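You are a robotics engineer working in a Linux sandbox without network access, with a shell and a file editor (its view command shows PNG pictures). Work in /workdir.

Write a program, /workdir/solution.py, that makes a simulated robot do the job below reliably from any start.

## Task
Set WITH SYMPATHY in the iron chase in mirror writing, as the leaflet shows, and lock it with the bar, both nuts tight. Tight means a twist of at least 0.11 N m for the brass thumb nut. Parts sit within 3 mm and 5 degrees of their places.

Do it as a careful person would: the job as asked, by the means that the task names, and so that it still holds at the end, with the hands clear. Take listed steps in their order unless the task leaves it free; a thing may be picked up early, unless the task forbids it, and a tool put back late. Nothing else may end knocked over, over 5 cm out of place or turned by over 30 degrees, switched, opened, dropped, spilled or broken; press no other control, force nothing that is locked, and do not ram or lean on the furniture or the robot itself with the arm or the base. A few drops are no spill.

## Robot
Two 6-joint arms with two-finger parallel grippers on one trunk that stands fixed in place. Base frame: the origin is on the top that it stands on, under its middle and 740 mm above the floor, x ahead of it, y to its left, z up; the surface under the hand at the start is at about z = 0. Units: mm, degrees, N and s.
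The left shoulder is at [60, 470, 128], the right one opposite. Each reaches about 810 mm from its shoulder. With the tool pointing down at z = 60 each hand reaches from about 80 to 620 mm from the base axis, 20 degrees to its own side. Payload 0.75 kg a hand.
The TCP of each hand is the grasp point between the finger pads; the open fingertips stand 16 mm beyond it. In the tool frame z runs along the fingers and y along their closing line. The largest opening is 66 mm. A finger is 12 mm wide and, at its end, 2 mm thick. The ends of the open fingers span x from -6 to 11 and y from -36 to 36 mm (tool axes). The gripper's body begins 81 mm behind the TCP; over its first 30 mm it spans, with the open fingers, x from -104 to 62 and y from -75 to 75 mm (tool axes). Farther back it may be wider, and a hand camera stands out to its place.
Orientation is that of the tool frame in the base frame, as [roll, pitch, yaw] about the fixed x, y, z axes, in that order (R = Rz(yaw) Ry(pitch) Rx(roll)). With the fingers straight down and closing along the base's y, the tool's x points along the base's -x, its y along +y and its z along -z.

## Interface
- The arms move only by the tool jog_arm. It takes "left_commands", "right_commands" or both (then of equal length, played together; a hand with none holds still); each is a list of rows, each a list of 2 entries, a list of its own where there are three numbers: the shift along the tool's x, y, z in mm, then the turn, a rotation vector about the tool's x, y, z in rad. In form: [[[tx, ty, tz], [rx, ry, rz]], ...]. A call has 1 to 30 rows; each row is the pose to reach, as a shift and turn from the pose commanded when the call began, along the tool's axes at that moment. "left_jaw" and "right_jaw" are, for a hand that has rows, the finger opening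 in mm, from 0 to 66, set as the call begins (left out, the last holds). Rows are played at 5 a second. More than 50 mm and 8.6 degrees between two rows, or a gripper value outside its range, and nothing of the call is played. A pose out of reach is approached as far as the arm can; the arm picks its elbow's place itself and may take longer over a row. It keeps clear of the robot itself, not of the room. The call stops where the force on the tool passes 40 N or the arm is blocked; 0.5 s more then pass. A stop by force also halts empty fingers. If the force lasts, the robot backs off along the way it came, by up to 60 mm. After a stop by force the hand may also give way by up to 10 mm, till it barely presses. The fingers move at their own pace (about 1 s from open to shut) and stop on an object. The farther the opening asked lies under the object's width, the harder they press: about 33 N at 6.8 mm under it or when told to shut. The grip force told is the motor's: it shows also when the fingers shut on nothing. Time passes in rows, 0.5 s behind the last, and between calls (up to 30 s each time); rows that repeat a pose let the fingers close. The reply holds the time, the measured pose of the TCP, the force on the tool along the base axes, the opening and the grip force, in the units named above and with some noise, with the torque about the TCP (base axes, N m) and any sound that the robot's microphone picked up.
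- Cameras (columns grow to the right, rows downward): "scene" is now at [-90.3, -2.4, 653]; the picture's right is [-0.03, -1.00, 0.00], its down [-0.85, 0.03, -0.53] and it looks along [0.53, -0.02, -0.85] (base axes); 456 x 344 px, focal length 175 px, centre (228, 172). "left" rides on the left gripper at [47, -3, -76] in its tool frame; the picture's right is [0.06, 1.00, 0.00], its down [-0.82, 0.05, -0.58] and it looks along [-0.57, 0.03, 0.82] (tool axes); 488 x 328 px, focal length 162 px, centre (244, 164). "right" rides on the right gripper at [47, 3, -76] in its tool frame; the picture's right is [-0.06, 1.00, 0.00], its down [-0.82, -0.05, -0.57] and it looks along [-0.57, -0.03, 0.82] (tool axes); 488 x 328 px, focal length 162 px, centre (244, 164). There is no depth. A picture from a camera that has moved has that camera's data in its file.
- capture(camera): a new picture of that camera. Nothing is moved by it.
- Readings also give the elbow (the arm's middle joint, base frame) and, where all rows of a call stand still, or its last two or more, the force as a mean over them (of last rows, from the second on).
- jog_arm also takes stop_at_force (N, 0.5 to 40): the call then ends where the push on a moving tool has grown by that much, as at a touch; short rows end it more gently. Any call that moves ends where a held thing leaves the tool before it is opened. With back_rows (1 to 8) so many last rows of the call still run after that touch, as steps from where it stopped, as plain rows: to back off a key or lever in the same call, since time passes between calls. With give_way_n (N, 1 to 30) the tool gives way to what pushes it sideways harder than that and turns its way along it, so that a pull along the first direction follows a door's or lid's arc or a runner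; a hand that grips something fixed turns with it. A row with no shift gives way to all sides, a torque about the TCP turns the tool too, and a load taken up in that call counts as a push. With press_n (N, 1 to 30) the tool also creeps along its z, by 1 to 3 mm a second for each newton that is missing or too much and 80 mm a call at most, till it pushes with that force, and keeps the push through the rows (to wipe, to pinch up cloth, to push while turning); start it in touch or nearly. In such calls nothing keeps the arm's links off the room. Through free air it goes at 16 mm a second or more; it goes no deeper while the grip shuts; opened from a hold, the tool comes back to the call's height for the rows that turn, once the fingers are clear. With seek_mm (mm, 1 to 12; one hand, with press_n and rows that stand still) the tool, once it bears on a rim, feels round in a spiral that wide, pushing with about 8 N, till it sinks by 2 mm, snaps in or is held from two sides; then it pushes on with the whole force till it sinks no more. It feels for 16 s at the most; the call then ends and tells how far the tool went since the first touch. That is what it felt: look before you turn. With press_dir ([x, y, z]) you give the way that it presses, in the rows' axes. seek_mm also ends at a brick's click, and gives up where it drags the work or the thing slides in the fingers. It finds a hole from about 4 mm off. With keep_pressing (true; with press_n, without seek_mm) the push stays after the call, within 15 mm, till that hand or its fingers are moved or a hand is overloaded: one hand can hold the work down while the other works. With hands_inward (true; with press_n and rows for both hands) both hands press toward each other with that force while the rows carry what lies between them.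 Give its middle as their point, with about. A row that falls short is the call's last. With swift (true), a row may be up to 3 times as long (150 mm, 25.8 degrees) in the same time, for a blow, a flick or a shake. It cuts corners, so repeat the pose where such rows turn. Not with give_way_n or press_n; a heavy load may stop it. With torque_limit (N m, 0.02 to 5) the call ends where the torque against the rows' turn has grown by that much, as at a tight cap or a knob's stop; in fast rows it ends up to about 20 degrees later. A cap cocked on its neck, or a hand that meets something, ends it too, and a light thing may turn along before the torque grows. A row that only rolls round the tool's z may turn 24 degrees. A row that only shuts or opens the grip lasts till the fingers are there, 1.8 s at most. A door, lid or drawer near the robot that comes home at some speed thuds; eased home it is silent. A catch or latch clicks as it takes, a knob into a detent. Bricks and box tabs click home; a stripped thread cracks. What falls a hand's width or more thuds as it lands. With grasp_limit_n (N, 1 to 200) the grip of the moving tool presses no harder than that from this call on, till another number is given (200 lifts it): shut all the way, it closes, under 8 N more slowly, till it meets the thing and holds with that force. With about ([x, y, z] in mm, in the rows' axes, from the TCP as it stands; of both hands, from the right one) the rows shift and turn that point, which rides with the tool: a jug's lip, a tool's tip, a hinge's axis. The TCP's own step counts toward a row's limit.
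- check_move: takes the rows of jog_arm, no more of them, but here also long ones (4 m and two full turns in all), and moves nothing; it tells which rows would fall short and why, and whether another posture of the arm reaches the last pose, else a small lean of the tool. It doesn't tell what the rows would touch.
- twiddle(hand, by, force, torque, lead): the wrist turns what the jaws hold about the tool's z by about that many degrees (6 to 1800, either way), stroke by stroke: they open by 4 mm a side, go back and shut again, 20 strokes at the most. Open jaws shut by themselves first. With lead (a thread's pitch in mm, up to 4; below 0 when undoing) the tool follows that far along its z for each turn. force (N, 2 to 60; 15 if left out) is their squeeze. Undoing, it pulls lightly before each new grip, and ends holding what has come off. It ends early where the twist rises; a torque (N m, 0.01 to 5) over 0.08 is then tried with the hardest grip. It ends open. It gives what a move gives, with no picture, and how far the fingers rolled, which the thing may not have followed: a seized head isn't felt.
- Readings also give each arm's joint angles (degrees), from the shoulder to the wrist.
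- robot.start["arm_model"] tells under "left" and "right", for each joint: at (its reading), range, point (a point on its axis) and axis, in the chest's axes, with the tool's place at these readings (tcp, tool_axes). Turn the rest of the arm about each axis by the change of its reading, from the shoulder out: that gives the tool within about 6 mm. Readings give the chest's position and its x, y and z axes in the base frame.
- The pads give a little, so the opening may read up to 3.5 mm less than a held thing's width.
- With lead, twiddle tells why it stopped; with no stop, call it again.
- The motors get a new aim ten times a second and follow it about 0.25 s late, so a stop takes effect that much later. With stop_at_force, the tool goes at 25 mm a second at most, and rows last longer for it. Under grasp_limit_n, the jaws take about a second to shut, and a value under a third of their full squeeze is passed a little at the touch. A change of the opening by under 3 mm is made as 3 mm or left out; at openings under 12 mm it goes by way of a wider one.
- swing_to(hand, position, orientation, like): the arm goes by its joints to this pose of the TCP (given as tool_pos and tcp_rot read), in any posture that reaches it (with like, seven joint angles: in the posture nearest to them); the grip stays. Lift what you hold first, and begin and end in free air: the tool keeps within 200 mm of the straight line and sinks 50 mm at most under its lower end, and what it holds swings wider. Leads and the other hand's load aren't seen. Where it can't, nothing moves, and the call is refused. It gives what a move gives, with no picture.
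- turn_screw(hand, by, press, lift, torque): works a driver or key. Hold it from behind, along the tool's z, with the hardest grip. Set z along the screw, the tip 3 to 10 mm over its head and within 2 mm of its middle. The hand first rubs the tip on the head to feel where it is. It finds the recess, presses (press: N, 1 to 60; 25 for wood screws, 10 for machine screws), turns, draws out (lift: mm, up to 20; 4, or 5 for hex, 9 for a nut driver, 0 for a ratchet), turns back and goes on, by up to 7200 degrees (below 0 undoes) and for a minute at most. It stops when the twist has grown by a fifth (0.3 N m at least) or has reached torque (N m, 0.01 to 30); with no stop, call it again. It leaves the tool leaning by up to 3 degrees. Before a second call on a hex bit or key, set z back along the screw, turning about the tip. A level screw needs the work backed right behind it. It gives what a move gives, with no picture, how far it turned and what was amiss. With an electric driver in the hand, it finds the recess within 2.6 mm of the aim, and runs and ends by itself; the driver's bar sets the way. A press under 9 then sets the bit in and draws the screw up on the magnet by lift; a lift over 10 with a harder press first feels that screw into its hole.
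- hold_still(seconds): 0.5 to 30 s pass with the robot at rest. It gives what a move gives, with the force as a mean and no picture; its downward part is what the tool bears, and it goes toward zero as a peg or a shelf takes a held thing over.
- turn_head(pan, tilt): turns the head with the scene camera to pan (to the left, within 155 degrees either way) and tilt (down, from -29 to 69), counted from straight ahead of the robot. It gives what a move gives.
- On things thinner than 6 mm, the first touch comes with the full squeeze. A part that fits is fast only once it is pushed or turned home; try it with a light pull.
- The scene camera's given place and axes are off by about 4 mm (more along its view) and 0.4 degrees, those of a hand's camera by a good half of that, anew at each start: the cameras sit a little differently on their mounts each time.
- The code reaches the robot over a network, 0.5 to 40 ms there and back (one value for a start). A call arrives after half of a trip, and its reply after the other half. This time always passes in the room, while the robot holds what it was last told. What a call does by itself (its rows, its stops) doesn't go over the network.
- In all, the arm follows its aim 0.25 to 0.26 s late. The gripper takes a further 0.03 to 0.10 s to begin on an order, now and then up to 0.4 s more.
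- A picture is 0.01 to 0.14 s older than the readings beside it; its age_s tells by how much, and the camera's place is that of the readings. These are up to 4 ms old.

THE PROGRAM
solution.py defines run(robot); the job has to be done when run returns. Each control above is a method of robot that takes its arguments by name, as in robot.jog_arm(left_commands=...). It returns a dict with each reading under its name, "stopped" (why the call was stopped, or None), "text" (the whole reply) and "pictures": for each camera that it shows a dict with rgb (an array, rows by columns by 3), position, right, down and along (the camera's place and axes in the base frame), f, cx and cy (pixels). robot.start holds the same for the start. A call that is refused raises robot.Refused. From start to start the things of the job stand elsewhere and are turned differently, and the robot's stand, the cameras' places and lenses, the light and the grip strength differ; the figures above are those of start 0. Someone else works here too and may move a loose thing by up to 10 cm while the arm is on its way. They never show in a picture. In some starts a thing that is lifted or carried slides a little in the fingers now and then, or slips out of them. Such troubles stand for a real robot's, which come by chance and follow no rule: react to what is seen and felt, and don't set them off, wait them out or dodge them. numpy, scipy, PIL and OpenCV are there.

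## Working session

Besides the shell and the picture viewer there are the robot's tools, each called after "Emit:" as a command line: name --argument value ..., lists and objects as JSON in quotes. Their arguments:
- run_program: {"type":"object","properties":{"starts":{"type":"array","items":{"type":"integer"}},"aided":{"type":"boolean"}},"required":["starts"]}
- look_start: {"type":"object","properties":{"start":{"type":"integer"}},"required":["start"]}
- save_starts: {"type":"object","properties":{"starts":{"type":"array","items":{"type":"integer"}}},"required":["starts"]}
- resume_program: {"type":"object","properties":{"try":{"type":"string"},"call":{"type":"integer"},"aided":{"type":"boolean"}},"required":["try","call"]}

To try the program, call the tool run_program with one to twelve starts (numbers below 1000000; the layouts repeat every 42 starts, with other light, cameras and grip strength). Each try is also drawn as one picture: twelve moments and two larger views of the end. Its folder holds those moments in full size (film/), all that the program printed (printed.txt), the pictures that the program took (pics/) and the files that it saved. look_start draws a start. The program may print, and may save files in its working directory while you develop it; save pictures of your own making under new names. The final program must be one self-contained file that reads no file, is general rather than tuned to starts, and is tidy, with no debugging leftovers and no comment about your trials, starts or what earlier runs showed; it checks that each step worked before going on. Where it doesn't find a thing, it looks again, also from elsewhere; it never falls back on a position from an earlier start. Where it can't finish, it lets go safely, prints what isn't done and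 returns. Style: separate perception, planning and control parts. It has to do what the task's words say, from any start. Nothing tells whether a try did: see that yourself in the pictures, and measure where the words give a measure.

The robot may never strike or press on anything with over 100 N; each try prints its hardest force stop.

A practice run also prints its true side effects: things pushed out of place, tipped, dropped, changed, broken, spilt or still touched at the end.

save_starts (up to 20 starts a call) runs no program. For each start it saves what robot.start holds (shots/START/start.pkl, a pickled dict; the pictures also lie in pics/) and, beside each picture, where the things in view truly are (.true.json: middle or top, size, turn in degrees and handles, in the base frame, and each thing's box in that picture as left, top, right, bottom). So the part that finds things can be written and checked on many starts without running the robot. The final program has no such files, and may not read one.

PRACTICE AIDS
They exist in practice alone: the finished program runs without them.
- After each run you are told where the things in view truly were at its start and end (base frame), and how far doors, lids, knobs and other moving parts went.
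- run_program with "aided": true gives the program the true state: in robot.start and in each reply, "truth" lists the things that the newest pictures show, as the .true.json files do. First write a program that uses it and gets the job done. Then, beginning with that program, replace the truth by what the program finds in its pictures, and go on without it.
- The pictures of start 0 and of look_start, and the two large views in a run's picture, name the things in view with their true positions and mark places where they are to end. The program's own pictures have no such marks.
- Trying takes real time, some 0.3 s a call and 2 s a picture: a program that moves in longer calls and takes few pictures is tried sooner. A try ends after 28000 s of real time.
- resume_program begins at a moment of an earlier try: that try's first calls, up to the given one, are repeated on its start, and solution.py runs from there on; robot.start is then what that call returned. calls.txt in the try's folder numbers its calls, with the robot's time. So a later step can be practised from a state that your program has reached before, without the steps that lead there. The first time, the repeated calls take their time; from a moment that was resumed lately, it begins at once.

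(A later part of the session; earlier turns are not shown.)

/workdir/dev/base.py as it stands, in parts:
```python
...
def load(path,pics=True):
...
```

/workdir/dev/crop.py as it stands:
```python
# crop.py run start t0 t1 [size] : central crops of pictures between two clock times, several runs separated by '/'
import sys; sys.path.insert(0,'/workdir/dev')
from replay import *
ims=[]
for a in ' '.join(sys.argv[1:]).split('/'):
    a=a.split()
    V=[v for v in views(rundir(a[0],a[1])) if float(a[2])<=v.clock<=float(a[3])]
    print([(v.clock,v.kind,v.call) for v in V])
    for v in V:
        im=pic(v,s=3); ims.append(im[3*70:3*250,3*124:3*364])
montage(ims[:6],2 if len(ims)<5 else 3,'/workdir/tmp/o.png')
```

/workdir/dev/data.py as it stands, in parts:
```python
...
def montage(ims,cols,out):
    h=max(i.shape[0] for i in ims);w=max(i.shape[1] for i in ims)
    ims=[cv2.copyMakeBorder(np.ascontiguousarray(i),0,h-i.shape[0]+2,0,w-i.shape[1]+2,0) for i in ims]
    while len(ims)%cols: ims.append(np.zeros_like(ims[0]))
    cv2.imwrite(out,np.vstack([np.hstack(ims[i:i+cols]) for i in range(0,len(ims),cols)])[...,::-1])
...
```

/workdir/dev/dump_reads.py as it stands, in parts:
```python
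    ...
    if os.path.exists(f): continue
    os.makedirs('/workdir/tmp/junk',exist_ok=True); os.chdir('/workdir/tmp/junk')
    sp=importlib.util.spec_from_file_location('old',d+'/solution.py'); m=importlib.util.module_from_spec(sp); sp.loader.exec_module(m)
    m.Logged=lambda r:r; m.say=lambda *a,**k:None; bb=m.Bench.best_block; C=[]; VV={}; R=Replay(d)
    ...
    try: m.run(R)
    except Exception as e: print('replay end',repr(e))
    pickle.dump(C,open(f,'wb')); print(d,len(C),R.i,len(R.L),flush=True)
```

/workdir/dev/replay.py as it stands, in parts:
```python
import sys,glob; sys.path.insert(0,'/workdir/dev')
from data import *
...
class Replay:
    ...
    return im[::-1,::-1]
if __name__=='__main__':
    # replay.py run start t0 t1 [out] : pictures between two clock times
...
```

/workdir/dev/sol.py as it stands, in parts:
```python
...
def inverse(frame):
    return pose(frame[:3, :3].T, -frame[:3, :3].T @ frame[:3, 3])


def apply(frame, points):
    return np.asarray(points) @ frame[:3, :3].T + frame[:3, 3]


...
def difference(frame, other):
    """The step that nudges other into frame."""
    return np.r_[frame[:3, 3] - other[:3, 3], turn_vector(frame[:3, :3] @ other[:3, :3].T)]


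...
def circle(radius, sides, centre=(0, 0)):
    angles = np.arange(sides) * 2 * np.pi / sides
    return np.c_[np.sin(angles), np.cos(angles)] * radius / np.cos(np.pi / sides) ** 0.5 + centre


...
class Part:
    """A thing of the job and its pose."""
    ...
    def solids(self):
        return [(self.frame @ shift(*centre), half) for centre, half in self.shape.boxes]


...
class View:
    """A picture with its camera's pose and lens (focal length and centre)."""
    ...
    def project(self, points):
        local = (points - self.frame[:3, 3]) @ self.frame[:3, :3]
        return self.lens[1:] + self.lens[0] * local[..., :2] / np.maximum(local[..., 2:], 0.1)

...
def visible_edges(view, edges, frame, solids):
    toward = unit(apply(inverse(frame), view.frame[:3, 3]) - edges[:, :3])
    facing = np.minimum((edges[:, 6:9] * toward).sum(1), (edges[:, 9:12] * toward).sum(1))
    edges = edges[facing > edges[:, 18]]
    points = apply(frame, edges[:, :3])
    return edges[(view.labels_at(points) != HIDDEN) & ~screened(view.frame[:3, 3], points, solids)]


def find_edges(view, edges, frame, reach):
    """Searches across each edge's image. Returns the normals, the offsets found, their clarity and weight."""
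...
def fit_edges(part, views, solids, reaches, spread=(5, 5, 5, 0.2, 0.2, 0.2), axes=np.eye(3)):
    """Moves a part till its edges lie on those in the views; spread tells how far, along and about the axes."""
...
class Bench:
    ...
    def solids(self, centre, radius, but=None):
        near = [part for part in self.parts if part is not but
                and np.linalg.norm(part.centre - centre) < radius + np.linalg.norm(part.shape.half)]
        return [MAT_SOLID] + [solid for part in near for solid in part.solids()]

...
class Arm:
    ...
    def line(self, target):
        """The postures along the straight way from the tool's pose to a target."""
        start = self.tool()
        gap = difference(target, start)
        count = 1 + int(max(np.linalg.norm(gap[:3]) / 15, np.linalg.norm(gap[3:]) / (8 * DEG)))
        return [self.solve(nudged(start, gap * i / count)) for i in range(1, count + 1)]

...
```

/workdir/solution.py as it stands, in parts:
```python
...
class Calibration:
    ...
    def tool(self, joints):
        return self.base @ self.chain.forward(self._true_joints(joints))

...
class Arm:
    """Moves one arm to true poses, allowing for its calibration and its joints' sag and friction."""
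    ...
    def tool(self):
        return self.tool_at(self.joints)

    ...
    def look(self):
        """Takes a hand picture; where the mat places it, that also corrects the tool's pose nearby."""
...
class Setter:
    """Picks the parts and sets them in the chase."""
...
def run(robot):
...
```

```bash
cd /workdir && python3 dev/crop.py 48 3036 1300 1335; cp tmp/o.png tmp/o1.png; python3 dev/crop.py 48 3036 1090 1125
```

```text
[(1302.8, 'rest', 1151), (1305.7, 'pick', 1153), (1316.2, 'held', 1161), (1318.7, 'held', 1163), (1331.0, 'held', 1171), (1333.5, 'held', 1173)]
[(1090.1, 'held', 937), (1095.1, 'pick', 940), (1115.0, 'pick', 952), (1117.8, 'pick', 954), (1119.2, 'pick', 956), (1120.5, 'pick', 958), (1123.9, 'pick', 963)]
```

View /workdir/tmp/o1.png

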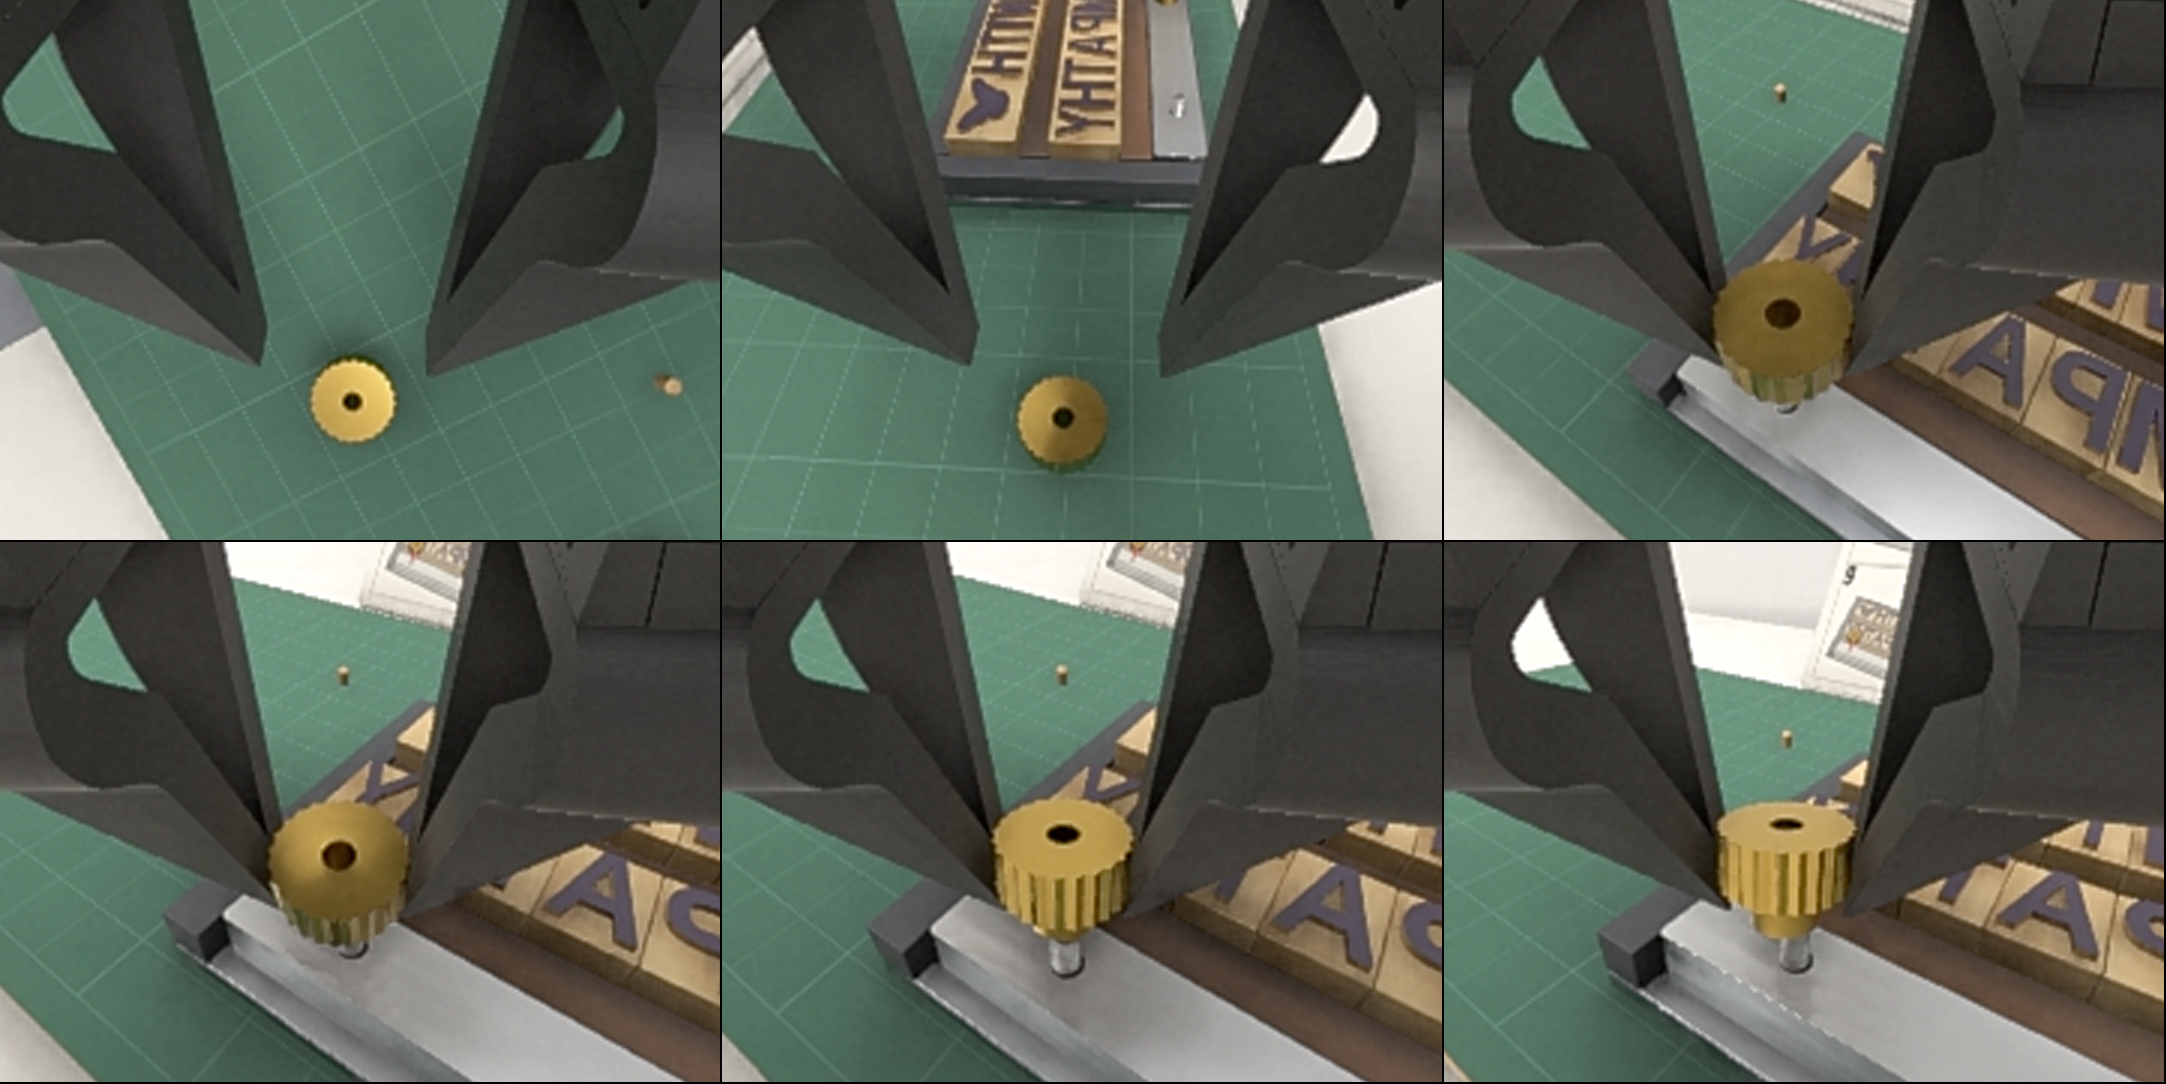

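```bash
cd /workdir && grep -n "NUT\b\|nut\|def ring\|def round\|cyl" src/20_shapes.py | head -40; sed -n '/^def box_edges/,/^class Shape/p' src/20_shapes.py | head -90
```

```text
138:def nut_shape():
145:    return Shape('nut', NUT_HALF, BRASS, 1, edges, head + [((0, 0, 0), (5, 5, top))])
150:CHASE, BAR, NUT = chase_shape(), bar_shape(), nut_shape()
254:    nut_height = CHASE_FLOOR + 2 * BAR_HALF[2] + NUT_HALF[2]
255:    return slots + [Slot(NUT, shift(STUD_X, y, nut_height), 0) for y in (-STUD_Y, STUD_Y)]
259:    step = 30 if shape is NUT else 180 if shape in (STRIP, BAR, BLOCKS['I']) else 360
267:    if shape is NUT and abs(frame[2, 2]) < 0.9:
```

```bash
cd /workdir && for d in runs/04[4-8]_start*; do awk -v d=$(basename $d) '/^move/{nut=($3 ~ /^nut/ && $NF=="direct"); first=1; arm=$9} /^    held/ && nut && first {printf "%s %s %s %s %s\n", d, arm, $2,$3,$4; first=0}' $d/dev.txt; done | sort -k3,3 | awk '{printf "%s %s %s %s %s; ", substr($1,10),substr($2,1,1),$3,$4,$5; if (NR%6==0) print ""}'
```

```text
3036 l m0.38 n50 0; 3036 l m0.41 n57 3; 3036 l m0.42 n48 0; 3036 l m0.43 n57 3; 3036 l m0.43 n60 15; 3033 r m0.54 n50 0; 
3023 r m0.55 n51 0; 3036 r m0.56 n47 0; 1008 r m0.59 n54 0; 3024 r m0.59 n50 0; 2026 r m0.61 n51 0; 3019 r m0.61 n51 0; 
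3023 r m0.61 n53 0; 2024 r m0.62 n52 0; 3007 r m0.62 n38 2; 3016 r m0.62 n50 0; 3011 r m0.63 n49 0; 3012 r m0.63 n55 10; 
3018 r m0.63 n49 0; 3019 l m0.63 n49 0; 3026 l m0.63 n50 0; 3027 l m0.63 n47 0; 3041 l m0.63 n50 0; 3002 r m0.64 n50 0; 
3013 r m0.64 n52 0; 3025 r m0.64 n52 0; 3012 r m0.65 n53 10; 2028 r m0.66 n50 0; 3014 r m0.66 n46 0; 3043 l m0.66 n49 0; 
3040 l m0.67 n49 0; 2028 l m0.68 n49 0; 3001 l m0.68 n49 0; 3004 l m0.68 n49 0; 3005 r m0.69 n47 0; 3006 l m0.69 n49 0; 
2061 l m0.71 n47 0; 3032 r m0.71 n51 0; 3041 l m0.71 n52 0; 2021 l m0.72 n58 6; 3017 l m0.72 n51 0; 3026 l m0.72 n51 0; 
3000 l m0.73 n51 0; 3004 l m0.73 n49 0; 3017 l m0.73 n49 0; 3020 l m0.73 n52 0; 3024 l m0.73 n50 0; 3030 l m0.73 n46 0; 
3031 l m0.73 n52 0; 2020 l m0.74 n50 0; 2020 l m0.74 n50 0; 2021 r m0.74 n51 0; 2035 l m0.74 n51 0; 3000 l m0.74 n52 0; 
3002 l m0.74 n61 6; 3003 l m0.74 n49 0; 3029 l m0.74 n50 0; 3038 l m0.74 n49 0; 3037 l m0.75 n49 0; 3042 l m0.75 n52 0; 
2024 l m0.76 n49 0; 2031 l m0.76 n52 0; 3003 l m0.76 n53 0; 3013 l m0.76 n50 0; 3015 l m0.76 n48 0; 3021 l m0.76 n48 0; 
3023 l m0.76 n49 0; 3027 l m0.76 n49 0; 3030 l m0.76 n51 0; 3030 l m0.76 n51 0; 3040 l m0.76 n52 0; 3042 l m0.76 n51 0; 
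1008 l m0.77 n51 0; 2022 l m0.77 n49 0; 2031 l m0.77 n51 0; 3005 l m0.77 n51 0; 3006 l m0.77 n51 0; 3007 l m0.77 n50 0; 
3009 l m0.77 n49 0; 3028 l m0.77 n47 0; 3023 l m0.77 n51 0; 3008 l m0.78 n51 0; 3009 l m0.78 n49 0; 3010 l m0.78 n48 0; 
3010 l m0.78 n51 0; 3011 r m0.78 n48 0; 3016 l m0.78 n50 0; 3018 l m0.78 n48 0; 3037 l m0.78 n50 4; 3038 l m0.78 n49 0; 
3039 l m0.78 n53 0; 2027 l m0.79 n50 0; 3008 l m0.79 n52 0; 3028 l m0.79 n51 0; 3031 l m0.79 n50 0; 2023 l m0.80 n52 0; 
2026 l m0.80 n52 0; 3020 l m0.80 n52 0; 3022 l m0.80 n51 0; 3025 l m0.80 n52 0; 3030 l m0.80 n48 0; 3035 l m0.80 n50 0; 
2023 l m0.81 n50 0; 2061 l m0.81 n50 0; 3001 l m0.81 n51 0; 3014 l m0.81 n51 0; 3015 l m0.81 n52 0; 3022 l m0.81 n49 0; 
3032 l m0.81 n50 0; 3039 l m0.81 n53 0; 2027 l m0.82 n51 0; 2035 l m0.82 n49 0; 3029 l m0.82 n50 0; 3033 l m0.82 n50 0; 
3035 l m0.82 n49 0; 2022 l m0.83 n52 0; 3043 l m0.83 n49 0; 3021 l m0.84 n49 0; 
```

```bash
cd /workdir && sed -n 1,152p src/20_shapes.py | cut -c1-125 | grep -v "^    '[A-Za-z]*': \|^ *'[0-9a-zA-Z+/=]\{40,\}" | head -150
```

```text
MAT_HALF = np.array([139.0, 399.0])
MAT_TOP = 11.0
GRID_PITCH = 20.0

HIDDEN, MAT, PLAIN, STEEL, WOOD, BRASS = range(6)
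ANY_TINT, REDDER, YELLOWER, DARKER = np.array([[0, 0, 0], [1, -1, 0], [0.5, 0.5, -1], [-0.3, -0.3, -0.3]])

# Sizes are those of the outlines in a picture; the rounded edges make the wood a little larger than that.
BLOCK_DEPTH, BLOCK_HEIGHT, GLYPH_HEIGHT, ROUNDING = 29.8, 23.0, 2.4, 0.25
BLOCK_WIDTHS = {'butterfly': 44.4, 'W': 28.9, 'I': 11.7, 'T': 18.9, 'H': 21.9,
                'S': 17.9, 'Y': 20.85, 'M': 27.0, 'P': 19.5, 'A': 22.85}
ROWS = (['butterfly', *'WITH', 'butterfly'], [*'SYMPATHY'])

# The mirrored glyphs as x, y pairs, clockwise, holes counter-clockwise; of a symmetric one the right half.
GLYPHS = {
          '5.4 -10.3 1.3 -12.4 -4 -11.7 -6.7 -8.9 -7.6 -5 -6.1 -0.6 1.3 3.2 2.8 5.5 1.9 7.9 -1.5 8.4 -3.2 5.9 -6.8 5.9 '
          '-4.9 10.7'],
          '3.8 8.2 -1.3 8.2 -3.2 6.8 -3.7 4.6 -3.2 2.3 -1.3 0.9 3.8 0.9'],
}

# The chase's x axis points to its closed wall; heights count from its middle.
CHASE_HALF = np.array([65.2, 99.1, 9.3])
CHASE_BACK, CHASE_SIDE, CHASE_FLOOR = 52.6, 86.4, -3.0
STUD_X, STUD_Y, STUD_TOP, THREAD = -47.5, 55.0, 20.7, 5.7
STRIP_HALF = np.array([6.75, 85.25, 6.4])
BAR_HALF = np.array([11.0, 85.5, 7.5])
NUT_HALF = np.array([12.8, 12.8, 10.5])


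def rectangle(x, y):
    return np.array([[x, y], [x, -y], [-x, -y], [-x, y]])


def circle(radius, sides, centre=(0, 0)):
    angles = np.arange(sides) * 2 * np.pi / sides
    return np.c_[np.sin(angles), np.cos(angles)] * radius / np.cos(np.pi / sides) ** 0.5 + centre


def edge(start, end, first, second, outward, tint, least=0.02):
    """Samples of an edge that shows where both normals face the eye, with more of the tint on its inner side."""
    length = np.linalg.norm(end - start)
    count = int(np.ceil(length / (2.5 + length / 40))) if length > 1 else 0
    places = (np.arange(count)[:, None] + 0.5) / max(count, 1)
    places = 0.5 + (places - 0.5) * max(1 - 1.5 / (length + 1e-9), 0)
    rest = np.r_[(end - start) / max(count, 1), first, second, outward, tint, least]
    return np.c_[start + (end - start) * places, np.tile(rest, (count, 1))]


def sides_of(polygon):
    corners = np.c_[polygon, np.zeros(len(polygon))]
    ends = np.roll(corners, -1, axis=0)
    normals = unit(np.cross(UP, ends - corners))
    return zip(corners, ends, normals, np.roll(normals, 1, axis=0))


def prism(polygon, low, high, tint, crease=ANY_TINT):
    """The outline and the creases of an upright prism."""
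    edges = []
    for start, end, side, before in sides_of(polygon):
        meetings = [(start + high * UP, end + high * UP, UP, side), (start + low * UP, end + low * UP, -UP, side),
                    (start + low * UP, start + high * UP, before, side)]
        for a, b, first, second in meetings:
            edges += [edge(a, b, first, -second, second, tint, 0), edge(a, b, -first, second, first, tint, 0)]
            if first @ second < 0.5:
                edges.append(edge(a, b, first, second, second, crease, 0.15))
    return edges


def relief(polygon, low, high, tint, up=UP):
    """The outline of a figure that stands out of a face, or lies in it."""
    return [edge(start + height * UP, end + height * UP, up, sign * side, side, tint, 0)
            for start, end, side, _ in sides_of(polygon) for height, sign in ((low, 1), (high, -1))]


class Shape:
    """A part's size, colour class, tone within that class (0 is dark), edges and solid boxes (centre and half size)."""

    def __init__(self, name, half, colour, tone, edges, boxes=None):
        self.name, self.half, self.colour, self.tone = name, np.array(half, float), colour, tone
        self.boxes = np.array([(np.zeros(3), half)] if boxes is None else boxes, float)
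        self.corners = lattice(*[(-1, 1)] * 3) * self.half
        self.edges = np.vstack(edges)


def block_shape(name):
    half = np.array([BLOCK_WIDTHS[name], BLOCK_DEPTH, BLOCK_HEIGHT]) / 2
    shoulder = half[2] - GLYPH_HEIGHT
    outlines = [np.array(text.split(), float).reshape(-1, 2) for text in GLYPHS[name]]
    outlines = [np.vstack([line, line[::-1] * (-1, 1)]) if line[:, 0].min() > 0 else line for line in outlines]
    edges = prism(rectangle(*half[:2]), -half[2], shoulder, YELLOWER)
    edges += [part for line in outlines for part in relief(line, shoulder, half[2], -YELLOWER)]
    shape = Shape(name, half, WOOD, 0.95, edges, [(-GLYPH_HEIGHT / 2 * UP, half - GLYPH_HEIGHT / 2 * UP)])
    canvas = np.zeros((32 * 8, 48 * 8), np.float32)
    cv2.fillPoly(canvas, [np.round((line + (24, 16)) * 8 - 0.5).astype(np.int32) for line in outlines], 1)
    shape.ink = cv2.resize(cv2.GaussianBlur(canvas, (0, 0), 10), (48, 32), interpolation=cv2.INTER_AREA).T.ravel()
    return shape


def chase_shape():
    x, y, z = CHASE_HALF
    rim = np.array([[x, y], [x, -y], [-x, -y], [-x, -CHASE_SIDE], [CHASE_BACK, -CHASE_SIDE],
                    [CHASE_BACK, CHASE_SIDE], [-x, CHASE_SIDE], [-x, y]])
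    edges = []
    for index, (start, end, side, _) in enumerate(sides_of(rim)):
        outer = index not in (3, 4, 5)
        edges += [edge(start + z * UP, end + z * UP, UP, -side, side, REDDER if outer else ANY_TINT),
                  edge(start + z * UP, end + z * UP, UP, side, side, ANY_TINT, 0.15)]
        foot = -z * UP if outer else CHASE_FLOOR * UP
        edges.append(edge(start + foot, end + foot, UP, side, side, ANY_TINT, 0.15))
    lip = np.array([[-x, -CHASE_SIDE, CHASE_FLOOR], [-x, CHASE_SIDE, CHASE_FLOOR]])
    edges.append(edge(*lip, UP, UP, np.array([-1, 0, 0]), ANY_TINT))
    wall = (y - CHASE_SIDE) / 2
    boxes = [((0, 0, (CHASE_FLOOR - z) / 2), (x, y, (CHASE_FLOOR + z) / 2)), ((x - wall, 0, 0), (wall, y, z))]
    for sign in (-1, 1):
        boxes += [((0, sign * (y - wall), 0), (x, wall, z)), ((STUD_X, sign * STUD_Y, STUD_TOP - 12), (3, 3, 12))]
    return Shape('chase', CHASE_HALF, STEEL, 0, edges, boxes)


def bar_shape():
    edges = prism(rectangle(*BAR_HALF[:2]), -BAR_HALF[2], BAR_HALF[2], ANY_TINT)
    for sign, face in itertools.product((-1, 1), (-1, 1)):
        edges += relief(circle(3.3, 10, (0, sign * STUD_Y)), face * BAR_HALF[2], face * BAR_HALF[2], DARKER, face * UP)
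    return Shape('bar', BAR_HALF, STEEL, 1, edges)


def nut_shape():
    radius, _, top = NUT_HALF
    edges = prism(circle(radius, 24), top - 12, top, YELLOWER, YELLOWER)
    edges += prism(circle(7, 16), -top, top - 12, ANY_TINT)
    for face in (-1, 1):
        edges += relief(circle(3, 10), face * top, face * top, DARKER, face * UP)
    head = [((0, 0, top - 6), (x * radius, y * radius, 6)) for x, y in ((1, 0.4), (0.75, 0.75), (0.4, 1))]
    return Shape('nut', NUT_HALF, BRASS, 1, edges, head + [((0, 0, 0), (5, 5, top))])


BLOCKS = {name: block_shape(name) for name in BLOCK_WIDTHS}
STRIP = Shape('strip', STRIP_HALF, WOOD, 0.38, prism(rectangle(*STRIP_HALF[:2]), -STRIP_HALF[2], STRIP_HALF[2], REDDER))
CHASE, BAR, NUT = chase_shape(), bar_shape(), nut_shape()

# The posture in which an arm waits: waist, shoulder, elbow, forearm roll, wrist pitch and wrist roll.
```

```bash
cd /workdir && cat > dev/e_held.py <<'E'
# e_held.py run start t0 t1 : overlays of the held-part fits (start pose and result) from a replay
import sys,os,importlib.util; sys.path.insert(0,'/workdir/dev')
from replay import *
def held_cases(d,want=lambda part:True):
    os.chdir('/workdir/tmp/junk')
    sp=importlib.util.spec_from_file_location('old',d+'/solution.py'); m=importlib.util.module_from_spec(sp); sp.loader.exec_module(m)
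    m.Logged=lambda r:r; m.say=lambda *a,**k:None; old=m.Setter.check_load; C=[]; R=Replay(d); look=m.Arm.look
    def hook(s,arm):
        c=dict(name=arm.load.shape.name,held=arm.held.copy(),clock=arm.reply['clock'],arm=arm.name,opening=arm.opening); keep=want(arm.load)
        def l(a):
            v=look(a); c.update(view=dict(rgb=v.rgb,frame=v.frame,lens=v.lens,labels=v.labels,tones=v.tones,balance=v.balance),tool=a.tool()); return v
        m.Arm.look=l
        try: return old(s,arm)
        finally:
            m.Arm.look=look; c['after']=arm.held.copy()
            if keep: C.append(c)
    m.Setter.check_load=hook
    try: m.run(R)
    except Exception as e: print('replay end',repr(e))
    return C
if __name__=='__main__':
    import pickle
    for d in sys.argv[1:]:
        f='/workdir/tmp/held/'+os.path.basename(d)+'.pkl'
        if not os.path.exists(f):
            C=held_cases(d,lambda p:p.shape.name=='nut'); pickle.dump(C,open(f,'wb')); print(d,len(C),flush=True)
E
mkdir -p tmp/held; time (ls -d /workdir/runs/048_start{3036,3023,3041,3043} /workdir/runs/047_start{3033,3024} | xargs -P2 -n1 python3 dev/e_held.py)
```

```text
Set and locked.
/workdir/runs/047_start3024 6
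Set and locked.
/workdir/runs/047_start3033 6
Set and locked.
/workdir/runs/048_start3023 6
Set and locked.
/workdir/runs/048_start3041 6
Set and locked.
/workdir/runs/048_start3043 11
Stopped: the nut could not be set.
Not in place: nut
/workdir/runs/048_start3036 41
real	1m57.916s
user	3m46.540s
sys	0m1.403s
```

```bash
cd /workdir && (ls -d /workdir/runs/04[5-8]_start* | nohup xargs -P1 -n4 python3 dev/e_held.py > tmp/held.log 2>&1 &) ; cat > tmp/h1.py <<'E'
import sys,pickle; sys.path.insert(0,'/workdir/dev')
from state import *
def hv(c):
    v=sol.View.__new__(sol.View); v.__dict__.update(c['view']); return v
def overlay(c,frame,s=8,r=38):
    v=hv(c); p=sol.Part(sol.NUT,frame); u,w=map(int,v.project(p.centre))
    E=sol.visible_edges(v,p.shape.edges,frame,p.solids()); px=v.project(sol.apply(frame,E[:,:3]))
    n,t,cl,wt=sol.find_edges(v,E,frame,1.5); err=t-(px*n).sum(1)
    im=cv2.resize(np.uint8(255*(v.rgb[w-r:w+r,u-r:u+r]/255.)**.75),None,fx=s,fy=s,interpolation=cv2.INTER_CUBIC)
    for q,nn,e,k in zip(px,n,err,cl):
        a=(q-(u-r,w-r))*s; b=a+nn*e*s
        cv2.line(im,tuple(map(int,a)),tuple(map(int,b)),(255,255,255),1); cv2.circle(im,tuple(map(int,a)),2,(int(255*(1-k)),0,int(255*k)),-1)
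    return im[::-1,::-1]
if __name__=='__main__':
    ims=[]
    for name,idx in (('048_start3036',[None]*3),('047_start3033',[0]),('048_start3023',[0]),('048_start3041',[0])):
        C=pickle.load(open(f'/workdir/tmp/held/{name}.pkl','rb'))
        if idx[0] is None: print([(i,c['arm'][0],c['clock']) for i,c in enumerate(C)]); idx=[i for i,c in enumerate(C) if any(abs(c['clock']-t)<1.2 for t in (1316.2,1385,1318.7))][:3]
        for i in idx:
            c=C[i]; v=hv(c); T=c['tool']
            p=sol.fit_edges(sol.Part(sol.NUT,T@c['held']),[v],[],(4,2.5,1.5),(1,0.3,1.2,0.01,0.1,0.015),T[:3,:3])
            print(name,i,c['clock'],p.match,p.gain,sol.difference(sol.inverse(T)@p.frame,c['held'])*sol.DD)
            ims.append(overlay(c,p.frame))
    montage(ims[:6],3,'/workdir/tmp/o.png')
E
python3 tmp/h1.py
```

```text
[(0, 'r', 943.5), (1, 'r', 964.4), (2, 'r', 965.9), (3, 'r', 971.1), (4, 'r', 972.5), (5, 'l', 1233.6), (6, 'l', 1295.6), (7, 'l', 1316.2), (8, 'l', 1318.7), (9, 'l', 1331.0), (10, 'l', 1333.5), (11, 'l', 1345.5), (12, 'l', 1385.0), (13, 'l', 1386.6), (14, 'l', 1398.6), (15, 'l', 1400.5), (16, 'l', 1413.1), (17, 'l', 1415.8), (18, 'l', 1428.8), (19, 'l', 1430.4), (20, 'l', 1442.9), (21, 'l', 1497.7), (22, 'l', 1529.9), (23, 'l', 1557.0), (24, 'l', 1577.4), (25, 'l', 1579.7), (26, 'l', 1588.4), (27, 'l', 1590.7), (28, 'l', 1602.9), (29, 'l', 1670.5), (30, 'l', 1676.4), (31, 'l', 1714.8), (32, 'l', 1716.5), (33, 'l', 1723.5), (34, 'l', 1724.6), (35, 'l', 1736.9), (36, 'l', 1739.5), (37, 'l', 1747.3), (38, 'l', 1823.8), (39, 'l', 1867.0), (40, 'l', 1871.4)]
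048_start3036 7 1316.2 0.2952639253473664 -4.180945132484135 [ 0.13  0.02  0.04  0.01 -0.82  0.  ]
048_start3036 8 1318.7 0.41213268712233964 1.9110265111077958 [ 0.21 -0.   -0.02 -0.01 -0.82  0.01]
048_start3036 12 1385.0 0.42404372973495374 2.4290615316803503 [ 0.21  0.05  0.1   0.03  0.2  -0.01]
047_start3033 0 733.2 0.5430321910019329 8.740750522395377 [ 0.41  0.02  0.18  0.02 -1.8  -0.  ]
048_start3023 0 875.5 0.5538917615340299 9.497758937471353 [-0.29 -0.05 -0.03 -0.02  0.42 -0.  ]
048_start3041 0 684.4 0.6301849654986585 13.427408188484677 [-0.31 -0.01 -0.   -0.02 -0.12 -0.  ]
```

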